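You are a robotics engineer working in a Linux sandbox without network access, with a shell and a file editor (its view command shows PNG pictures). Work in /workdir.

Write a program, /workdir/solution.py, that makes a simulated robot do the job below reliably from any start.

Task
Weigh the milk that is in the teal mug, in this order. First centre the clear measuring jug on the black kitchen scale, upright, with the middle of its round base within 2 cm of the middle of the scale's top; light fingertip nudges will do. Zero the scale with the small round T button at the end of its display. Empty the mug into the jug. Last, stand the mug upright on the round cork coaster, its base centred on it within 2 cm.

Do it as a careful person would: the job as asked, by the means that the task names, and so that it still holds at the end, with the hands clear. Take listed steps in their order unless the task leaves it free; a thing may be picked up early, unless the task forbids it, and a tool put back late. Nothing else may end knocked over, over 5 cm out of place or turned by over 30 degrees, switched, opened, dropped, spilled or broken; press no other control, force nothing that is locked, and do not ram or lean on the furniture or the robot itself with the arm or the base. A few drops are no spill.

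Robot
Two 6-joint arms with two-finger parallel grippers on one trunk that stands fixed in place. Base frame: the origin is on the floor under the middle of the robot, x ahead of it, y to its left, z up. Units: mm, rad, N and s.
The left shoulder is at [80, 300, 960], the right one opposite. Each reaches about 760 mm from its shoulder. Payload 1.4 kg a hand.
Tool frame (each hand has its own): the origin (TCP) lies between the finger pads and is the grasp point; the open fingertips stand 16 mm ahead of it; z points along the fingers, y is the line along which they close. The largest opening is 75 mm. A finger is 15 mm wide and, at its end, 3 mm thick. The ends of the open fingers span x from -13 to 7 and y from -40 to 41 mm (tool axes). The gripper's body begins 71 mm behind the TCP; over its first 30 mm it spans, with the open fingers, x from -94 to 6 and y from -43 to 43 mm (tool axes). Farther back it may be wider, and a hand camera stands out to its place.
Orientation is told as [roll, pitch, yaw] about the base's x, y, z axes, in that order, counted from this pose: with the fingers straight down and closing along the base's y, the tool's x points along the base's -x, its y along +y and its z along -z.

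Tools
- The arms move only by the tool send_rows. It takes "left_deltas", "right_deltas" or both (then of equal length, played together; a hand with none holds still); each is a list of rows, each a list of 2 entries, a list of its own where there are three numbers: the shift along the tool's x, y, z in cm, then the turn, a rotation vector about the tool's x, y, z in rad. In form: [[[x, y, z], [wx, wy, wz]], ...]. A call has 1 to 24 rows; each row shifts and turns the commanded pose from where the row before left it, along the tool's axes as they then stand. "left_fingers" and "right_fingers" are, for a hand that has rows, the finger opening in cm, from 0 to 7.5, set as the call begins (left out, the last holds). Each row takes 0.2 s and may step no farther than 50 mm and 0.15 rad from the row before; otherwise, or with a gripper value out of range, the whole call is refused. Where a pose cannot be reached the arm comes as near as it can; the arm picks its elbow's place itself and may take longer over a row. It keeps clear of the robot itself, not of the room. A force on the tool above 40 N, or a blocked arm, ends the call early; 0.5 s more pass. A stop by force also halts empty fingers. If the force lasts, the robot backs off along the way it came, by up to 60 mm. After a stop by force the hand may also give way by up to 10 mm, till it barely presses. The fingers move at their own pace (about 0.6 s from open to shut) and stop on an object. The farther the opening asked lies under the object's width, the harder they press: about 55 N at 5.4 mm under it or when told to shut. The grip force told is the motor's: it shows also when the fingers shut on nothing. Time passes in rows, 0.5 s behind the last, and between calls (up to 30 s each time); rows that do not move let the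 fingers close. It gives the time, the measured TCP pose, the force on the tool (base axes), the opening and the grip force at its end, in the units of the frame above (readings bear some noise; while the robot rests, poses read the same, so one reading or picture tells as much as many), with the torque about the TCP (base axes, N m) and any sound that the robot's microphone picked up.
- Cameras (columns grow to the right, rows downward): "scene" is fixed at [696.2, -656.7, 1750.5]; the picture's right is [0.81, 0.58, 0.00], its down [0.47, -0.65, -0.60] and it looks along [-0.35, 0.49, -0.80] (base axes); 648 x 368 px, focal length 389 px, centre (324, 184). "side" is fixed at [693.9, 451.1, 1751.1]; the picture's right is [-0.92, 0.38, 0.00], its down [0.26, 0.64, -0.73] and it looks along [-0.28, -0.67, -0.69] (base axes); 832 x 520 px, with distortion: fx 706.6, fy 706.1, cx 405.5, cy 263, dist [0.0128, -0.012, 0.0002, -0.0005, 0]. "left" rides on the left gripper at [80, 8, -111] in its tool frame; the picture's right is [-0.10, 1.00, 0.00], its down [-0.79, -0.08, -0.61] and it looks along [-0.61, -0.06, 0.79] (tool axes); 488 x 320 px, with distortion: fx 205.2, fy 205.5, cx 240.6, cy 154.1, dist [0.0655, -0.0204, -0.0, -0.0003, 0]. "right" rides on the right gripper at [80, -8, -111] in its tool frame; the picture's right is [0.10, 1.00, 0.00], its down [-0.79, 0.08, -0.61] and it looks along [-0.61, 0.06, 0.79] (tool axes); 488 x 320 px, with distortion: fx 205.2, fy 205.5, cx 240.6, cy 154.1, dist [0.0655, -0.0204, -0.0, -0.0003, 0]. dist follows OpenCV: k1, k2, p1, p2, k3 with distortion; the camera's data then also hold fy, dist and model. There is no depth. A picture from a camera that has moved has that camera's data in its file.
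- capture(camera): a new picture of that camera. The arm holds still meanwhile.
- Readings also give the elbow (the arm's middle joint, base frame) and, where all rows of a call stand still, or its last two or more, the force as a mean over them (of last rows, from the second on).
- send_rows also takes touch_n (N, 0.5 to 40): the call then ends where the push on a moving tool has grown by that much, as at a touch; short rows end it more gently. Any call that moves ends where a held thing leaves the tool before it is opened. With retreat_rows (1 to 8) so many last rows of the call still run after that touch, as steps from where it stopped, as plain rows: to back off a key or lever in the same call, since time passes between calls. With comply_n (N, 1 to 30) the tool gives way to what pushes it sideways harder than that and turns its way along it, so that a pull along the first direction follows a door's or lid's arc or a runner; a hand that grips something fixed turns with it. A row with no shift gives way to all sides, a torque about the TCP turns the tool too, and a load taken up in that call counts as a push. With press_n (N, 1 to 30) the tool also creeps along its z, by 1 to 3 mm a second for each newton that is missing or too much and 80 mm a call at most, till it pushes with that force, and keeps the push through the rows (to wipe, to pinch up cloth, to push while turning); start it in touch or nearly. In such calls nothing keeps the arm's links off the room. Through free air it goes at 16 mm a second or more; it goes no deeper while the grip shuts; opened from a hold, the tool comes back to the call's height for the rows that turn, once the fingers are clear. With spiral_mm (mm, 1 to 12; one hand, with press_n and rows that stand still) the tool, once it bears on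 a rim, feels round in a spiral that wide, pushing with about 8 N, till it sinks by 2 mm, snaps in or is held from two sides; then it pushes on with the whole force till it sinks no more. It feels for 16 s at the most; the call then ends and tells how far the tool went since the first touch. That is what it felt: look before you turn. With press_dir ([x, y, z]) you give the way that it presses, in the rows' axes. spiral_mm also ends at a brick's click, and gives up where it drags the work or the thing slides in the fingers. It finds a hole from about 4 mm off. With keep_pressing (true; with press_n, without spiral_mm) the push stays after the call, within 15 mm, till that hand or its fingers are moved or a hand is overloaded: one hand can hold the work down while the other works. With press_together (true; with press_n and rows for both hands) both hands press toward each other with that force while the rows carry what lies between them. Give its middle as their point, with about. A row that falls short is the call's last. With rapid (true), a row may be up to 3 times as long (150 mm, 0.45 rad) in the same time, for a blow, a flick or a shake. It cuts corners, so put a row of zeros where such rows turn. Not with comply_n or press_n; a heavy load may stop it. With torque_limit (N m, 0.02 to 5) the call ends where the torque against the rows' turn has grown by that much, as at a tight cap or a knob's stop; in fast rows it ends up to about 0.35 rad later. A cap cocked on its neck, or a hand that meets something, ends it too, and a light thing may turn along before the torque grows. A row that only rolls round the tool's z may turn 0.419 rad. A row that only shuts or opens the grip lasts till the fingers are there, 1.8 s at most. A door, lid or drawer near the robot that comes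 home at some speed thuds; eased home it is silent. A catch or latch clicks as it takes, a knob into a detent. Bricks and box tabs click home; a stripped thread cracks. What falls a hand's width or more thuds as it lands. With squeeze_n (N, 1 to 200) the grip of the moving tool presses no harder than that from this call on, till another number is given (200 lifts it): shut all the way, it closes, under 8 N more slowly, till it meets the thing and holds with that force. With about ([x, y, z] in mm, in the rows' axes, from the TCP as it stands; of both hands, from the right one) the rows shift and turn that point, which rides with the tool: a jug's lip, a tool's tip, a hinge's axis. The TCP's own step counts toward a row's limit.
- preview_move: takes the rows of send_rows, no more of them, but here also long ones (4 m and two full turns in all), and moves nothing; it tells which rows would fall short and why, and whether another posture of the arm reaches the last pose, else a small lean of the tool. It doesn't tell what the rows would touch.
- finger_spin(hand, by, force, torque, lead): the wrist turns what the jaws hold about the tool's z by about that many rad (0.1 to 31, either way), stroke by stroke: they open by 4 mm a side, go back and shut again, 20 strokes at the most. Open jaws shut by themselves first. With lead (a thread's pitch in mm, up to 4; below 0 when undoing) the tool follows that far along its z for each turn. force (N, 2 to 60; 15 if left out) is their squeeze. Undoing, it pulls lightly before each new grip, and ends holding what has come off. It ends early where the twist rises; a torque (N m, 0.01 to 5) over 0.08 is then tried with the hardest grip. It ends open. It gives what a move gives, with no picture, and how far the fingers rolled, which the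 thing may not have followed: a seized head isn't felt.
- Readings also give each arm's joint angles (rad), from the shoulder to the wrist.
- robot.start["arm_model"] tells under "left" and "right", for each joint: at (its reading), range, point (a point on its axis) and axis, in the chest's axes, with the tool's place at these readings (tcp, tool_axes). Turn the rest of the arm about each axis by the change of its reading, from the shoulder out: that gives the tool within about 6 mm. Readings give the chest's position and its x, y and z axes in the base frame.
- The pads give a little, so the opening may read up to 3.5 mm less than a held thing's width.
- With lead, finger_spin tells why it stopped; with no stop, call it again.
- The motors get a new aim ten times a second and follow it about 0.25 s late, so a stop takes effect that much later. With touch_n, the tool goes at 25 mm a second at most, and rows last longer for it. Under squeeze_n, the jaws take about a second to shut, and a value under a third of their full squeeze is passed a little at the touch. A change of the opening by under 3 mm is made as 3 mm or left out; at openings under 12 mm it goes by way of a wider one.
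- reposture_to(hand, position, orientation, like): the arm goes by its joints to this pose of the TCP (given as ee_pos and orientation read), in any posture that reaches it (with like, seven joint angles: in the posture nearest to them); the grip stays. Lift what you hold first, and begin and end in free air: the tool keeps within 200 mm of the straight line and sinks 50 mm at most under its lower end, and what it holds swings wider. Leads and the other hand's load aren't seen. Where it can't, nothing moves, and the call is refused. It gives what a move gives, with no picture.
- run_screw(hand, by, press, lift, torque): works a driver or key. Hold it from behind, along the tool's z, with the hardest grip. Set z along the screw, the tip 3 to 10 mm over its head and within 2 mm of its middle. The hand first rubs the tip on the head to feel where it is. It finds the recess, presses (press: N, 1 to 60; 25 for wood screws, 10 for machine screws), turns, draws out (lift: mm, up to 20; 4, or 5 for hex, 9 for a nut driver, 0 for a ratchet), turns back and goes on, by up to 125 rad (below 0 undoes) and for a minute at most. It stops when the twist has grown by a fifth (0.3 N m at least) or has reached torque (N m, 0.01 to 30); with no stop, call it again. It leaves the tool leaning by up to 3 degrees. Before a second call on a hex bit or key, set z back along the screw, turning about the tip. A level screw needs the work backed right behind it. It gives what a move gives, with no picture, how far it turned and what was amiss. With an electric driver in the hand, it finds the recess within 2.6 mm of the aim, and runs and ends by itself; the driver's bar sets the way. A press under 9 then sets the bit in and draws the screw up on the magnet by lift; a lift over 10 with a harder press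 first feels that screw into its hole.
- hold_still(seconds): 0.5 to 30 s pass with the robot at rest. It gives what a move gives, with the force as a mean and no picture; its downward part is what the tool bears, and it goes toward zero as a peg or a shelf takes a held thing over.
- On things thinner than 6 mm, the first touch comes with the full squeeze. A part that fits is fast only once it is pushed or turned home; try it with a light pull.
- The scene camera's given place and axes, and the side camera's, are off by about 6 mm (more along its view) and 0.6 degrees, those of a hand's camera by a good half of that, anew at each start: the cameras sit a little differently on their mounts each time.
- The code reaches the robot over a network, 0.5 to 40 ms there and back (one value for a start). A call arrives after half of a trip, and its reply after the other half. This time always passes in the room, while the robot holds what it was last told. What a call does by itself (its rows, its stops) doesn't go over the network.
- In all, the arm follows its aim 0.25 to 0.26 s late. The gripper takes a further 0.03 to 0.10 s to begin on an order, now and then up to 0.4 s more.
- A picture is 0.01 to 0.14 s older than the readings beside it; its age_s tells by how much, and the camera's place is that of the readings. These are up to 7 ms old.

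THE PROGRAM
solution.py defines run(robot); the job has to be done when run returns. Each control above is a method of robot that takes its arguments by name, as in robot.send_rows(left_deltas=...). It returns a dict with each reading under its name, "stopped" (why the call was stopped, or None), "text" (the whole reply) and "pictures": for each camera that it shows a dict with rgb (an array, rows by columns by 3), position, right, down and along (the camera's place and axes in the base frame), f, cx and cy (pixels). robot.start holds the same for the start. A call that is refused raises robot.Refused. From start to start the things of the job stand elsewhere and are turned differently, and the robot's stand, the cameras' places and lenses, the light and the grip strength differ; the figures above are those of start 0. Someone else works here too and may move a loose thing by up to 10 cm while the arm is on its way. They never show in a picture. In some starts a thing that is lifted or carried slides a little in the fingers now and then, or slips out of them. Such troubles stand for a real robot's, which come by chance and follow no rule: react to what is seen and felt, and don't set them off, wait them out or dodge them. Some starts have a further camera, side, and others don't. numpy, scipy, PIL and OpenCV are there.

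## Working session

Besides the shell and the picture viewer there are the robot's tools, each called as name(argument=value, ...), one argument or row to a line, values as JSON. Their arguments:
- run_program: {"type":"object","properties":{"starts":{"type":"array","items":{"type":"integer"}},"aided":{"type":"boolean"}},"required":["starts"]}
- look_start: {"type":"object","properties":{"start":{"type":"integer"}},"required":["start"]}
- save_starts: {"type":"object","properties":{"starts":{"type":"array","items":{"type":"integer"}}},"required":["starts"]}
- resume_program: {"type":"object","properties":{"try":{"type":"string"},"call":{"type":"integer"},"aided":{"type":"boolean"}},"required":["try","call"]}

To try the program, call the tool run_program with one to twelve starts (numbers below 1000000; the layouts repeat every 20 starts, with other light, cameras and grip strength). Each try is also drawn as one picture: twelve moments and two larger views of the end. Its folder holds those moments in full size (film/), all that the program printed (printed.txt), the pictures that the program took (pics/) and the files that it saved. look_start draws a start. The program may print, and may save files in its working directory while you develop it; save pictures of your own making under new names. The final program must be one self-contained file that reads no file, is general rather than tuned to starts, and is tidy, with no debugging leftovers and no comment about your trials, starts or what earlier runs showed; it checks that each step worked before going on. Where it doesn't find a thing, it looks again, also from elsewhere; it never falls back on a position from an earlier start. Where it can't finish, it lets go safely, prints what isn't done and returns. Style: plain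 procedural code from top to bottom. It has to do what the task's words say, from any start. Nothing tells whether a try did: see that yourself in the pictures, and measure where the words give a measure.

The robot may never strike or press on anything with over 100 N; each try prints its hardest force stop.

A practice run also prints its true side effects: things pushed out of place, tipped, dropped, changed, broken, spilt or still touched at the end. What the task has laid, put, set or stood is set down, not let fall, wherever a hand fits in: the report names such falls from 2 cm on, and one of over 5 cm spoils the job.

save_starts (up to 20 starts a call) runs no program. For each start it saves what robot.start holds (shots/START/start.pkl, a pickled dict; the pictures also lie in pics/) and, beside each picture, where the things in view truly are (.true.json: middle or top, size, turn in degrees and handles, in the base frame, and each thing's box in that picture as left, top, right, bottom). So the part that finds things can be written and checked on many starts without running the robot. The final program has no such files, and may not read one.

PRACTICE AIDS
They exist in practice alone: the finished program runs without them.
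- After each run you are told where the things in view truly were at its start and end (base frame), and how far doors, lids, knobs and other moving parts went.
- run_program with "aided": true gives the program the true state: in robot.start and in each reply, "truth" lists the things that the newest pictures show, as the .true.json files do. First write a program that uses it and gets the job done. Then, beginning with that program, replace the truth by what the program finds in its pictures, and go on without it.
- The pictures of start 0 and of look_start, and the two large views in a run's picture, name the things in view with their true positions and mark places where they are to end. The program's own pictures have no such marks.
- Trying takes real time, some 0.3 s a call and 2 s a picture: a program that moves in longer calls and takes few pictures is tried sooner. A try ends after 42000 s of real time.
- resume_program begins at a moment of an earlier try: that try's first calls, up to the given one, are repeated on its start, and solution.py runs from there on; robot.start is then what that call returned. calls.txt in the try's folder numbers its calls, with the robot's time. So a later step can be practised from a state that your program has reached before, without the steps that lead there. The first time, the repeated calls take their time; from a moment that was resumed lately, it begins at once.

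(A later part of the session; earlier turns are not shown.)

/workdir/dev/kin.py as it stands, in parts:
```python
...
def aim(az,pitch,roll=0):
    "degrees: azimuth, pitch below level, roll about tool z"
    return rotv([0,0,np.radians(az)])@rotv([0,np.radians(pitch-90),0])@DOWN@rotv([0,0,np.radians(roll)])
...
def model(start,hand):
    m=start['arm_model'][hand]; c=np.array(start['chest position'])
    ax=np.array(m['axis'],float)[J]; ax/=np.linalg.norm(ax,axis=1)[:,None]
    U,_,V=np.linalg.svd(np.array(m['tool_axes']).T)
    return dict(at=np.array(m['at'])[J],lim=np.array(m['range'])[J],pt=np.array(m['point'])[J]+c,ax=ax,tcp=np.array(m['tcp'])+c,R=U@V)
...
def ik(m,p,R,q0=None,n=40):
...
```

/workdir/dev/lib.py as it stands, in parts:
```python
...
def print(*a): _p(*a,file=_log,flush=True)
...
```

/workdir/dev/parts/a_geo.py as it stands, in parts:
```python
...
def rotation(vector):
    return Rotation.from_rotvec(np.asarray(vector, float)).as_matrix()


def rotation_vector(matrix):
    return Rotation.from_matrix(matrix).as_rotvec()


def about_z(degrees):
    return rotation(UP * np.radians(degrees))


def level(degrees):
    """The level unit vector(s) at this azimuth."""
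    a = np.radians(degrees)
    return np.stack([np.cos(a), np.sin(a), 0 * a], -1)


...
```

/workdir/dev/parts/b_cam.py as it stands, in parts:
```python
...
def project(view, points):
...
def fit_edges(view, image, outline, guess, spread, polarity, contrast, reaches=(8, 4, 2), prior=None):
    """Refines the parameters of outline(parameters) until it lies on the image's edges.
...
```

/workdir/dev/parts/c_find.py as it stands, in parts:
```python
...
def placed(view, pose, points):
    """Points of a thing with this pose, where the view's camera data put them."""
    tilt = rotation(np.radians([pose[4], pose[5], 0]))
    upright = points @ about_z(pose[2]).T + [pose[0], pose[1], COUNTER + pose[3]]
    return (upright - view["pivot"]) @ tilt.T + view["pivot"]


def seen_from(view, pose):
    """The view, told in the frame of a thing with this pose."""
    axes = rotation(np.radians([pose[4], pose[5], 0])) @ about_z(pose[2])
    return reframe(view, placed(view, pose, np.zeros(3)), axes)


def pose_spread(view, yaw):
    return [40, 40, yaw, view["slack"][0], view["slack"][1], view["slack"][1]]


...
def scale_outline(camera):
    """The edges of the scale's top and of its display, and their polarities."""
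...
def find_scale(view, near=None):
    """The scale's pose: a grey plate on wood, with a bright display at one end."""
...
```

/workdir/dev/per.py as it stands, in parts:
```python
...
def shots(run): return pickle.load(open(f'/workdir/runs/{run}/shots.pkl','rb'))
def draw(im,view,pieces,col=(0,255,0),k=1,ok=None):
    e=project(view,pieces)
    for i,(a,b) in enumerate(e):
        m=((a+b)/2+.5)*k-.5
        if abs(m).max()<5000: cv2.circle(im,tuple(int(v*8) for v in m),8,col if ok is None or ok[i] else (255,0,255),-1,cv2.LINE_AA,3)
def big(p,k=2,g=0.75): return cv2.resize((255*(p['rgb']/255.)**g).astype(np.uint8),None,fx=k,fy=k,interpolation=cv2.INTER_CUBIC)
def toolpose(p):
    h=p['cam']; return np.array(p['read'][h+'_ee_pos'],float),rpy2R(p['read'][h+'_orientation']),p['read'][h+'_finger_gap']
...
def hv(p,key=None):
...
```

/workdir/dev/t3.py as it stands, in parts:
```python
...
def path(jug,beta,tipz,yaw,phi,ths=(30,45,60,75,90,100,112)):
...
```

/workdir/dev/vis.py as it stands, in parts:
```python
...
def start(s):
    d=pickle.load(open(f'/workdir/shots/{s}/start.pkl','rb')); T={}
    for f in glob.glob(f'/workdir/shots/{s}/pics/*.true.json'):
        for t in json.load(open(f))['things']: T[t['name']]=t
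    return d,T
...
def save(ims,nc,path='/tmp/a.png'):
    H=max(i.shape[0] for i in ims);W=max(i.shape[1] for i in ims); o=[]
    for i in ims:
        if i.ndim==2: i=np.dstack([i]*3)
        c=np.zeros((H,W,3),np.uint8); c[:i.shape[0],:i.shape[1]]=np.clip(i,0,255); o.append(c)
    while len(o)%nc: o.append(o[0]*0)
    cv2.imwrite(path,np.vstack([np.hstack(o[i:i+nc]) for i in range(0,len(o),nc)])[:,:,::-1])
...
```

```bash
cd /workdir; cat dev/t3.py; cat dev/t4.py; cat dev/t13.py dev/t16.py dev/t17.py; python3 -c "
import sys; sys.path.insert(0,'dev')
from vis import *
for s in range(20):
    d,T=start(s); print(s,{k:(np.round(v['centre'][:2]).tolist(),v.get('turn')) for k,v in T.items() if k in('kitchen scale','measuring jug','mug','coaster')})
d,T=start(0)
for k,v in T.items(): print(v)
print(d.keys())
"
```

```text
import pickle,numpy as np
from kin import *
np.set_printoptions(precision=2,suppress=True,linewidth=160)
d=pickle.load(open('../shots/0/start.pkl','rb'))
m=model(d,'right')
# mug frame: x away from handle, z up, origin base centre
def path(jug,beta,tipz,yaw,phi,ths=(30,45,60,75,90,100,112)):
    Rg=aim(0,beta); tcp=np.array([-45,0,tipz])-16*Rg[:,2]
    l=np.array([np.cos(np.radians(phi)),np.sin(np.radians(phi)),0]); lip=l*39+[0,0,95]
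    Y=rotv([0,0,np.radians(yaw)]); ax=np.cross([0,0,1],l); q=None; out=[]
    for th in ths:
        Q=Y@rotv(ax*np.radians(th)); L=Y@l
        back=25; t=np.radians(th)
        hgt=20+max(0,min(95*np.cos(t),(60-back)/np.tan(t)))
        P=np.r_[jug,1083+hgt]-L*back
        q,e,mg=ik(m,P+Q@(tcp-lip),Q@Rg,q)
        if e>1: q=None
        out.append(mg if e<1 else -1)
    return out
for jug in ([650,0],[600,-50],[500,-50],[500,-150],[500,0]):
  for beta,tipz in ((25,50),(32,40),(38,27)):
    res=[]
    for yaw in range(-20,80,10):
        for phi in (60,75,90,105,120,-60,-75,-90,-105,-120):
            o=path(jug,beta,tipz,yaw,phi); res.append((min(o),yaw,phi,o))
    res.sort(reverse=True)
    print(jug,beta,[(round(float(r[0]),2),r[1],r[2]) for r in res[:6]],'phi90:',[(round(float(r[0]),2),r[1],r[2]) for r in res if abs(r[2])==90][:3])
from vis import *
import sys
tags=sys.argv[1].split(','); ims=[]
for s in sys.argv[2].split(','):
    sh=pickle.load(open(f'/workdir/runs/006_start{s}/shots.pkl','rb'))
    for t in tags:
        p=[q for q in sh if q['tag']==t][0]; im=p['rgb'][::-1,::-1].copy(); cv2.putText(im,s+' '+t,(5,20),0,0.6,(0,255,0),2); ims.append(im)
save(ims,4)
from per import *
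import time
t=time.time()
for s in range(40):
    d,T=start(s); o=[]
    for c in('scene','side'):
        v=hv(d['pictures'][c]); x,a,b=find_scale(v); e=x.copy(); e[:2]-=T['kitchen scale']['centre'][:2]; o.append(f'{e} {a:.2f} {b:.2f}')
    print(s,*o)
print(time.time()-t)
ims=[]
for s in (0,1,2,3,5,6,7,8,10,11,15,19):
    o=[]
    for p in shots(f'006_start{s}'):
        v=hv(p,s)
        if p['tag'] in('L1','R2'):
            c=np.array(p['truth']['kitchen scale']['centre']); x,a,b=find_scale(v,c); e=x.copy(); e[:2]-=c[:2]; o.append(f'{e} {a:.2f} {b:.2f}')
            if s in(0,6,19):
                im=big(p,3); draw(im,v,placed(v,x,scale_outline(seen_from(v,x)['position'])[0]),k=3); ims.append(im[::-1,::-1][250:750,400:1050])
    print(s,*o)
save(ims,3)
from per import *
import time
t=time.time()
def mt(T): return np.array(T['mug']['centre'][:2])-19.5*level(T['mug']['yaw'])[:2]
for s in range(40):
    d,T=start(s); o=[]
    for c in('scene','side'):
        v=hv(d['pictures'][c]); x,a,b=find_mug(v); h=handle_votes(v,x); o.append(f'M{(x[:2]-mt(T)).round()} {a:.2f} {b:.2f} h{h.argmax()} {h.max():.2f}')
        x,a,b=find_coaster(v); o.append(f'C{(x[:2]-T["coaster"]["centre"][:2]).round()} {a:.2f} {b:.2f} |')
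    print(s,*o)
print(time.time()-t)
from per import *
def mt(T): return np.array(T['mug']['centre'][:2])-19.5*level(T['mug']['yaw'])[:2]
ims=[]
for s in (0,1,2,3,5,6,7,8,10,11,15,19):
    o=[]
    for p in shots(f'006_start{s}'):
        v=hv(p,s); im=None
        if p['tag'] in('R4','R5'):
            c=mt(p['truth']); x,a,b=find_mug(v,c); e=x.copy(); e[:2]-=c; h=handle_votes(v,x); o.append(f'{e[[0,1,3,4,5]]} {a:.2f} {b:.2f} h{h.argmax()} {h.max():.2f}')
            im=big(p,3); draw(im,v,placed(v,x,mug_outline(seen_from(v,x)['position'])),k=3,col=(255,0,0)); L=segments(MUG_HANDLE,4); draw(im,v,placed(v,x,L[...,:1]*level(h.argmax())+L[...,1:]*UP),k=3,col=(255,255,0)); m=project(v,placed(v,x,UP*45))
        if p['tag']=='R6':
            c=np.array(p['truth']['coaster']['centre'][:2]); x,a,b=find_coaster(v,c); e=x.copy(); e[:2]-=c; o.append(f'{e[[0,1,3,4,5]]} {a:.2f} {b:.2f}')
            im=big(p,3); draw(im,v,placed(v,x,coaster_outline(seen_from(v,x)['position'])),k=3); m=project(v,placed(v,x,UP*5))
        if im is not None and s in(0,5,6,19): ims.append(cv2.getRectSubPix(im,(480,480),tuple(m*3))[::-1,::-1])
    print(s,*o)
save(ims[0::3]+ims[1::3]+ims[2::3],4)
0 {'measuring jug': ([538.0, -80.0], None), 'kitchen scale': ([500.0, -50.0], None), 'mug': ([671.0, -333.0], None), 'coaster': ([455.0, -448.0], None)}
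1 {'measuring jug': ([538.0, -80.0], None), 'kitchen scale': ([500.0, -50.0], None), 'mug': ([516.0, -273.0], None), 'coaster': ([478.0, -481.0], None)}
2 {'measuring jug': ([538.0, -80.0], None), 'kitchen scale': ([500.0, -50.0], None), 'mug': ([573.0, -248.0], None), 'coaster': ([478.0, -478.0], None)}
3 {'measuring jug': ([588.0, -130.0], None), 'kitchen scale': ([550.0, -100.0], None), 'mug': ([533.0, -301.0], None), 'coaster': ([434.0, -539.0], None)}
4 {'measuring jug': ([538.0, -80.0], None), 'kitchen scale': ([500.0, -50.0], None), 'mug': ([635.0, -369.0], None), 'coaster': ([473.0, -458.0], None)}
5 {'measuring jug': ([538.0, -180.0], None), 'kitchen scale': ([500.0, -150.0], None), 'mug': ([535.0, -419.0], None), 'coaster': ([379.0, -484.0], None)}
6 {'measuring jug': ([688.0, -30.0], None), 'kitchen scale': ([650.0, 0.0], None), 'mug': ([630.0, -314.0], None), 'coaster': ([509.0, -360.0], None)}
7 {'measuring jug': ([638.0, -80.0], None), 'kitchen scale': ([600.0, -50.0], None), 'mug': ([554.0, -281.0], None), 'coaster': ([688.0, -449.0], None)}
8 {'measuring jug': ([538.0, -30.0], None), 'kitchen scale': ([500.0, 0.0], None), 'mug': ([598.0, -197.0], None), 'coaster': ([483.0, -403.0], None)}
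9 {'measuring jug': ([538.0, -80.0], None), 'kitchen scale': ([500.0, -50.0], None), 'mug': ([554.0, -266.0], None), 'coaster': ([511.0, -451.0], None)}
10 {'measuring jug': ([688.0, -30.0], None), 'kitchen scale': ([650.0, 0.0], None), 'mug': ([700.0, -359.0], None), 'coaster': ([523.0, -317.0], None)}
11 {'measuring jug': ([538.0, -80.0], None), 'kitchen scale': ([500.0, -50.0], None), 'mug': ([614.0, -324.0], None), 'coaster': ([509.0, -286.0], None)}
12 {'measuring jug': ([538.0, -80.0], None), 'kitchen scale': ([500.0, -50.0], None), 'mug': ([536.0, -385.0], None), 'coaster': ([464.0, -541.0], None)}
13 {'measuring jug': ([538.0, -80.0], None), 'kitchen scale': ([500.0, -50.0], None), 'mug': ([655.0, -327.0], None), 'coaster': ([516.0, -420.0], None)}
14 {'measuring jug': ([538.0, -80.0], None), 'kitchen scale': ([500.0, -50.0], None), 'mug': ([603.0, -310.0], None), 'coaster': ([499.0, -453.0], None)}
15 {'measuring jug': ([538.0, -180.0], None), 'kitchen scale': ([500.0, -150.0], None), 'mug': ([540.0, -464.0], None), 'coaster': ([396.0, -468.0], None)}
16 {'measuring jug': ([538.0, -30.0], None), 'kitchen scale': ([500.0, 0.0], None), 'mug': ([536.0, -258.0], None), 'coaster': ([538.0, -434.0], None)}
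17 {'measuring jug': ([538.0, -80.0], None), 'kitchen scale': ([500.0, -50.0], None), 'mug': ([598.0, -307.0], None), 'coaster': ([580.0, -496.0], None)}
18 {'measuring jug': ([588.0, -80.0], None), 'kitchen scale': ([550.0, -50.0], None), 'mug': ([539.0, -274.0], None), 'coaster': ([477.0, -454.0], None)}
19 {'measuring jug': ([538.0, -80.0], None), 'kitchen scale': ([500.0, -50.0], None), 'mug': ([532.0, -267.0], None), 'coaster': ([550.0, -430.0], None)}
{'name': 'measuring jug', 'centre': [538.0, -80.0, 1010.0], 'size': [173.0, 120.0, 145.0], 'yaw': 90.0, 'tilt': 0, 'foot_top_z': [938.0, 1083.0], 'handles': [[538.0, 0.0, 1018.0]], 'box': [-20, 228, 65, 325]}
{'name': 'kitchen scale', 'centre': [500.0, -50.0, 929.0], 'size': [170.0, 220.0, 18.0], 'yaw': -90.0, 'tilt': 0, 'foot_top_z': [920.0, 938.0], 'box': [-19, 172, 101, 268]}
{'name': 'kitchen scale tare button', 'centre': [414.0, -105.0, 939.0], 'handles': [[414.0, -105.0, 941.0]], 'moves': 'slides', 'axis': [0.0, 0.0, -1.0], 'now': -0.0, 'shut_open': [0.0, 2.0]}
{'name': 'mug', 'centre': [671.0, -333.0, 968.0], 'size': [117.0, 78.0, 95.0], 'yaw': 90.0, 'tilt': 0, 'foot_top_z': [920.0, 1015.0], 'handles': [[671.0, -282.0, 974.0]]}
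{'name': 'coaster', 'centre': [455.0, -448.0, 923.0], 'size': [96.0, 96.0, 7.0], 'yaw': -10.0, 'tilt': 0, 'foot_top_z': [920.0, 927.0]}
{'name': 'jerky pouch', 'centre': [465.0, -705.0, 1020.0], 'size': [80.0, 37.0, 100.0], 'yaw': -180.0, 'tilt': 0, 'foot_top_z': [970.0, 1070.0]}
{'name': 'mints pouch', 'centre': [450.0, -750.0, 1017.0], 'size': [80.0, 32.0, 95.0], 'yaw': -180.0, 'tilt': 0, 'foot_top_z': [970.0, 1065.0]}
{'name': 'wooden catch-all bowl', 'centre': [465.0, -750.0, 970.0], 'size': [232.0, 232.0, 100.0], 'yaw': 90.0, 'tilt': 0, 'foot_top_z': [920.0, 1020.0]}
{'name': 'baking cabinet drawer', 'centre': [582.0, 385.0, 774.0], 'handles': [[358.0, 385.0, 804.0]], 'moves': 'slides', 'axis': [-1.0, 0.0, 0.0], 'now': 0.0, 'shut_open': [0.0, 385.0]}
{'name': 'trail mix pouch', 'centre': [485.0, -795.0, 1035.0], 'size': [80.0, 37.0, 130.0], 'yaw': -180.0, 'tilt': 0, 'foot_top_z': [970.0, 1100.0]}
{'name': 'linen cabinet top drawer', 'centre': [582.0, -460.0, 774.0], 'handles': [[358.0, -460.0, 804.0]], 'moves': 'slides', 'axis': [-1.0, 0.0, 0.0], 'now': 0.0, 'shut_open': [0.0, 385.0]}
{'name': 'sponge', 'centre': [660.0, 60.0, 934.0], 'corners': [[618.0, 98.0, 932.0], [643.0, 6.0, 936.0], [702.0, 22.0, 936.0], [677.0, 114.0, 936.0]], 'top_z': 948.0, 'box': [105, 271, 128, 291]}
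dict_keys(['stopped', 'text', 'clock', 'left_ee_pos', 'left_orientation', 'left_contact_force', 'left_wrist_torque', 'left_finger_gap', 'left_grip_force', 'left_joint angles', 'left_elbow', 'right_ee_pos', 'right_orientation', 'right_contact_force', 'right_wrist_torque', 'right_finger_gap', 'right_grip_force', 'right_joint angles', 'right_elbow', 'chest position', 'chest axes', 'pictures', 'arm_model'])
```

View /workdir/start0/pics/000_side.png

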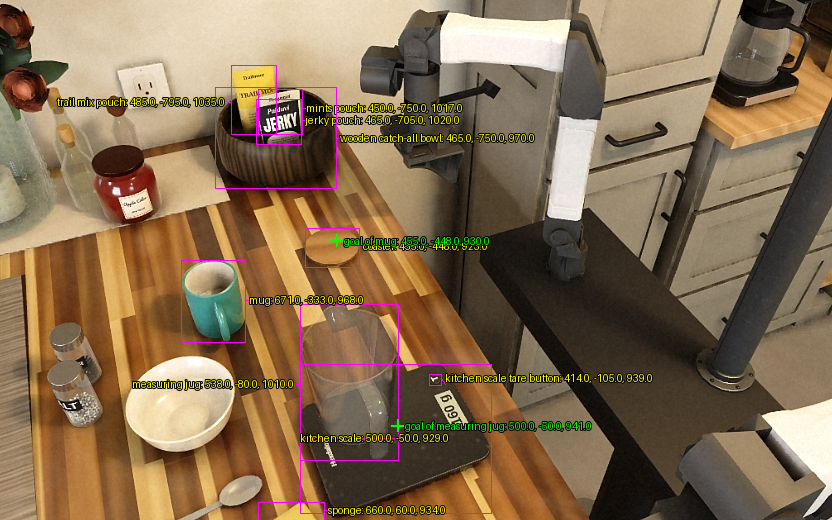

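```bash
cd /workdir/dev; python3 t4.py L1,L2,L3,R3 0,6,19; cat ../runs/006_start0/log.txt
```

```text
cat: ../runs/006_start0/log.txt: No such file or directory
```

View /tmp/a.png

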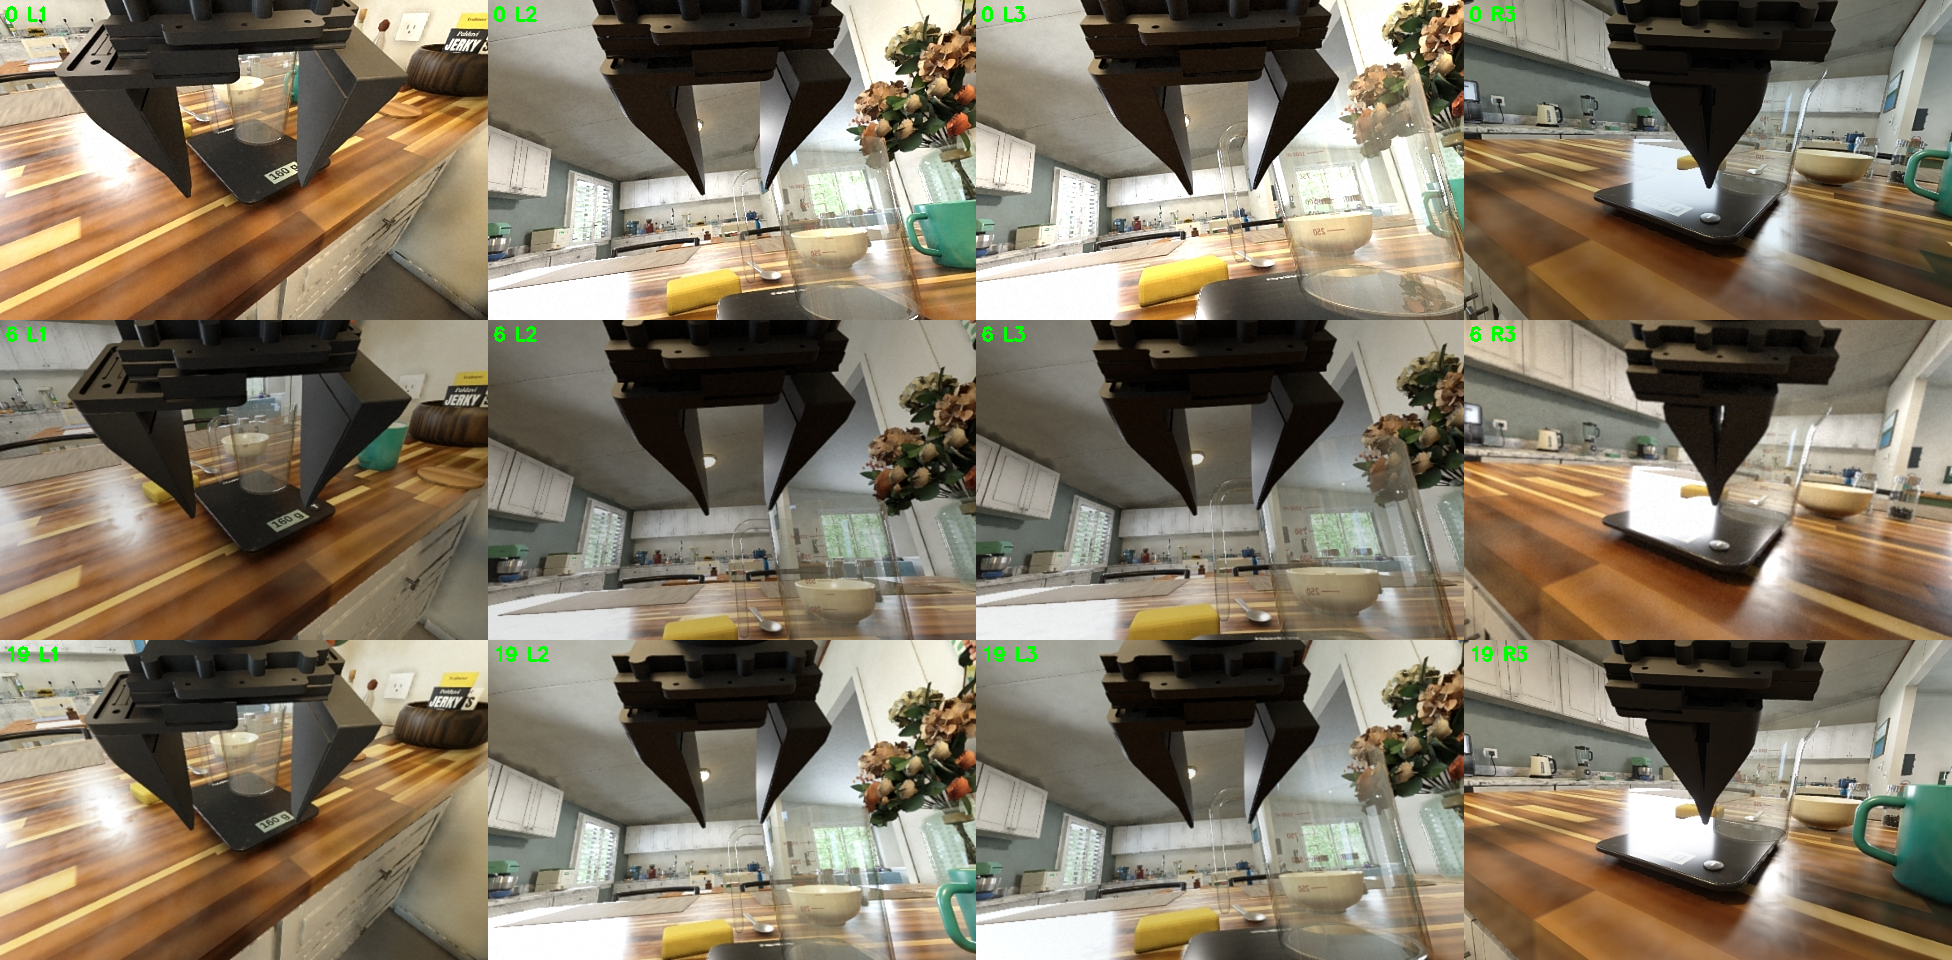

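```bash
cd /workdir/dev; cat > t22.py <<'E'
import pickle,numpy as np
from kin import *
from vis import start
np.set_printoptions(precision=2,suppress=True,linewidth=190)
d,T=start(0)
M={h:model(d,h) for h in('left','right')}
print(M['right']['lim'].T, M['right']['pt'], M['right']['tcp'])
def lv(a): return np.array([np.cos(np.radians(a)),np.sin(np.radians(a)),0])
def maxp(h,f):
    o=[]
    for b in range(20,75,5):
        p,R=f(b); q,e,mg=ik(M[h],p,R)
        if e<1 and mg>.06 and q[2]>.3: o.append(b)
    return f'{o[0]}-{o[-1]}' if o else '  -  '
print('jug rim')
for sc in ([500,-50],[500,0],[500,-150],[550,-100],[600,-50],[650,0]):
    j=np.r_[sc,1070.]+[38,-48,0]
    print(sc,'L',[maxp('left',lambda b:(j+58*lv(az-90),aim(az,b))) for az in(-75,-60,-45,-30,-15)],'R',[maxp('right',lambda b:(j+58*lv(az+90),aim(az,b))) for az in(30,45,60)])
print('mug rim s=-1, az -45..45')
for s in (0,1,2,5,6,8,10,13,15):
    d,T=start(s); m=np.r_[T['mug']['centre'][:2],1005]-[0,19.5,0]
    print(s,m[:2],[maxp('right',lambda b:(m+37*lv(az-90),aim(az,b))) for az in(-45,-30,-15,0,15,30,45,60)])
E
python3 t22.py
```

```text
[[-2.58 -1.54  0.03 -1.54  0.03 -2.06]
 [ 3.02  2.06  3.05  1.54  3.11  2.06]] [[  60.  -299.9  919.1]
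 [  76.1 -311.7  960. ]
 [  81.2 -315.4 1223.9]
 [ 280.4 -461.4 1274.8]
 [ 312.7 -485.  1201.1]
 [ 280.8 -462.  1165.5]] [ 236.9 -463.1 1034.5]
jug rim
[500, -50] L ['20-35', '20-35', '20-35', '20-30', '20-20'] R ['20-55', '20-55', '20-55']
[500, 0] L ['20-40', '20-40', '20-40', '20-35', '20-30'] R ['20-50', '20-50', '20-50']
[500, -150] L ['20-20', '20-20', '  -  ', '  -  ', '  -  '] R ['20-60', '20-60', '20-55']
[550, -100] L ['20-20', '20-20', '20-20', '  -  ', '  -  '] R ['20-50', '20-50', '20-45']
[600, -50] L ['  -  ', '  -  ', '  -  ', '  -  ', '  -  '] R ['20-35', '20-35', '20-35']
[650, 0] L ['  -  ', '  -  ', '  -  ', '  -  ', '  -  '] R ['20-20', '20-25', '20-20']
mug rim s=-1, az -45..45
0 [ 671.  -352.5] ['20-40', '20-45', '20-45', '20-40', '20-35', '20-30', '  -  ', '  -  ']
1 [ 516.  -292.5] ['20-70', '20-70', '20-70', '20-70', '20-70', '20-70', '20-65', '20-55']
2 [ 573.  -267.5] ['20-60', '20-65', '20-65', '20-65', '20-60', '20-55', '20-50', '20-35']
5 [ 535.  -438.5] ['20-70', '20-65', '20-65', '20-65', '20-60', '20-50', '20-40', '  -  ']
6 [ 630.  -333.5] ['20-50', '20-50', '20-50', '20-50', '20-45', '20-40', '20-30', '  -  ']
8 [ 598.  -216.5] ['20-55', '20-55', '20-60', '20-55', '20-55', '20-50', '20-45', '20-35']
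10 [ 700.  -378.5] ['20-35', '20-35', '20-35', '20-35', '20-30', '20-20', '  -  ', '  -  ']
13 [ 655.  -346.5] ['20-45', '20-45', '20-45', '20-45', '20-40', '20-35', '20-20', '  -  ']
15 [ 540.  -483.5] ['20-65', '20-65', '20-60', '20-60', '20-55', '20-45', '20-20', '  -  ']
```

```bash
cd /workdir/dev; cat > t23.py <<'E'
from per import *
def mt(T): return np.array(T['mug']['centre'][:2])-19.5*level(T['mug']['yaw'])[:2]
for s in (0,1,2,3,5,6,7,8,10,11,15,19):
    o=[]
    for p in shots(f'006_start{s}'):
        v=hv(p,s)
        if p['tag'] in('L1','R2','R3'):
            c=np.array(p['truth']['kitchen scale']['centre']); x,a,b=find_scale(v,c)
            P,R,g=toolpose(p); A=rotation(np.radians([x[4],x[5],0]))@about_z(x[2])
            tp=(P-placed(v,x,np.zeros(3)))@A+[c[0],c[1],920]
            o.append(f"{p['tag']} {(tp-P).round()} {-x[[4,5,2]]} {a:.2f} {b:.2f}")
    print(s,*o)
for p in shots('006_start6'):
    P,R,g=toolpose(p); c=p['cmd'][p['cam']]; print(p['tag'],P,P-c[0],np.degrees(rotation_vector(R@c[1].T)),p['read'][p['cam']+'_contact_force'])
E
python3 t23.py
```

```text
0 L1 [-7. 14. -0.] [1.6 2.6 1.8] 0.62 0.78 R2 [-10.  -7.   2.] [0.4 1.1 1.2] 0.57 1.00 R3 [ 64. 139.  -3.] [  0.3   5.4 -87.4] 0.29 0.38
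1 L1 [-6. 12.  1.] [ 2.2  0.6 -0.1] 0.56 0.85 R2 [-8. -9.  1.] [-0.7  0.8 -2. ] 0.57 0.97 R3 [ 60. 141.  -3.] [  0.2   5.3 -91. ] 0.36 0.35
2 L1 [-10.  13.  -0.] [1.1 2.7 2.8] 0.62 0.80 R2 [ -8. -13.  -2.] [ 0.5  3.6 -2. ] 0.57 0.97 R3 [  0.  32. -11.] [ 9.1 -2.  10.3] 0.19 0.40
3 L1 [-9.  4. -0.] [-2.3  0.2  2.2] 0.58 0.95 R2 [-8. -4.  2.] [ 3.4 -0.4  0. ] 0.44 1.00 R3 [ 64. 140.   5.] [  3.1   5.3 -86.9] 0.36 0.38
5 L1 [19. -5.  0.] [ 2.8 -1.3 -7.1] 0.44 0.23 R2 [-7. -6.  3.] [-1.  -0.8  4.5] 0.55 1.00 R3 [ 64. 138.   4.] [ -2.4   4.7 -85.1] 0.30 0.40
6 L1 [-8.  2.  1.] [-0.8 -1.9  3.8] 0.67 1.00 R2 [ 2.  3. -9.] [ 1.5 -3.8  2.4] 0.55 0.97 R3 [ 0. 14. 12.] [-4.6 -0.1  1. ] 0.51 0.40
7 L1 [-6. 14. -7.] [1.8 3.1 0. ] 0.57 0.85 R2 [-15.  10.   7.] [-6.6  2.9 -4.1] 0.36 0.95 R3 [ 52. 149.  -7.] [  5.7   0.4 -87. ] 0.13 0.40
8 L1 [-5. 10.  1.] [ 4.5 -1.1 -1. ] 0.57 0.80 R2 [-8. -3.  3.] [-0.6 -1.   1. ] 0.54 1.00 R3 [ 64. 142.   3.] [ -0.2   3.9 -88.4] 0.29 0.38
10 L1 [ 18. -13.  -2.] [ 2.1 -2.7 -4.5] 0.39 0.30 R2 [  1.   1. -10.] [ 2.5 -2.1  1.7] 0.49 1.00 R3 [ 61. 136.  -1.] [  3.1   4.9 -86.6] 0.30 0.38
11 L1 [-7.  9.  0.] [1.  0.7 1.7] 0.56 0.90 R2 [ -7. -10.  -0.] [-0.7  0.2  2.1] 0.49 0.93 R3 [ 61. 144.  -1.] [ -2.2   4.  -88.1] 0.35 0.40
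15 L1 [-9.  4. -4.] [-1.5  0.5  0.7] 0.52 1.00 R2 [-8. -3.  3.] [ 0.6 -0.9  2.6] 0.58 1.00 R3 [ 65. 143.   4.] [  0.1   3.6 -86.4] 0.27 0.45
19 L1 [-8.  2. -1.] [-1.1 -1.3  2.4] 0.58 0.88 R2 [-10.  -1.   1.] [ 2.1 -0.9 -0.5] 0.54 1.00 R3 [ 66. 140.   5.] [  3.    5.3 -88.2] 0.36 0.33
L1 [ 480.8  112.8 1052.6] [0.8 2.8 2.6] [ 0.1 -0.2  0.5] [-9.1, 4.5, -6.5]
L2 [ 586.2   52.1 1072.9] [0.2 2.1 8.7] [-0.5 -0.6 -0.2] [1.3, 0.0, 2.8]
L3 [ 644.    48.7 1044.9] [-2.3 -1.3  5. ] [-0.6 -0.7  0.2] [-11.9, 6.1, -3.8]
R2 [ 489.   -71.6 1051.1] [-1.  -1.6  6.1] [ 0.5 -0.  -0.1] [-9.0, -5.9, -6.8]
R3 [538.3 -64.9 989.1] [-0.6  1.8 -3.4] [-0.1  0.5 -0.3] [6.7, 4.7, 3.3]
R6 [ 427.3 -359.3 1073.5] [-1.7  0.7 -1.5] [ 0.1 -0.3 -0.5] [-7.0, 1.5, -5.6]
R4 [ 488.1 -294.1 1052.6] [-1.9 -1.1  2.6] [-0.1 -0.5 -0. ] [-8.0, 0.3, -5.8]
R5 [ 588.6 -264.1 1000.4] [ 0.5 -1.1 -0.8] [-0.2  0.4 -0.1] [6.0, 0.7, 1.5]
```

```bash
cd /workdir/dev; cat > t24.py <<'E'
from per import *
ims=[]
for s,tag in ((0,'L1'),(19,'R2'),(6,'L1'),(8,'R2')):
    for p in shots(f'006_start{s}'):
        v=hv(p,s)
        if p['tag']==tag:
            c=np.array(p['truth']['kitchen scale']['centre']); x,a,b=find_scale(v,c)
            k=5; im=big(p,k); pcs,pol=scale_outline(seen_from(v,x)['position'])
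            _,seen,found=fit_edges(v,v['warm'],lambda y:placed(v,y,pcs),x,pose_spread(v,10),pol,15,(2,))
            draw(im,v,placed(v,x,pcs),k=k,ok=found); draw(im,v,placed(v,x,arc(BUTTON,BUTTON_R,12)),k=k,col=(255,0,0))
            draw(im,v,placed(v,x,arc([38,-48,18],50,40)),k=k,col=(0,128,255))
            m=project(v,placed(v,x,np.array([-30,0,18.])))
            ims.append(cv2.getRectSubPix(im,(950,560),tuple(m*k))[::-1,::-1])
save(ims,2)
E
python3 t24.py
```

```text
(no output)
```

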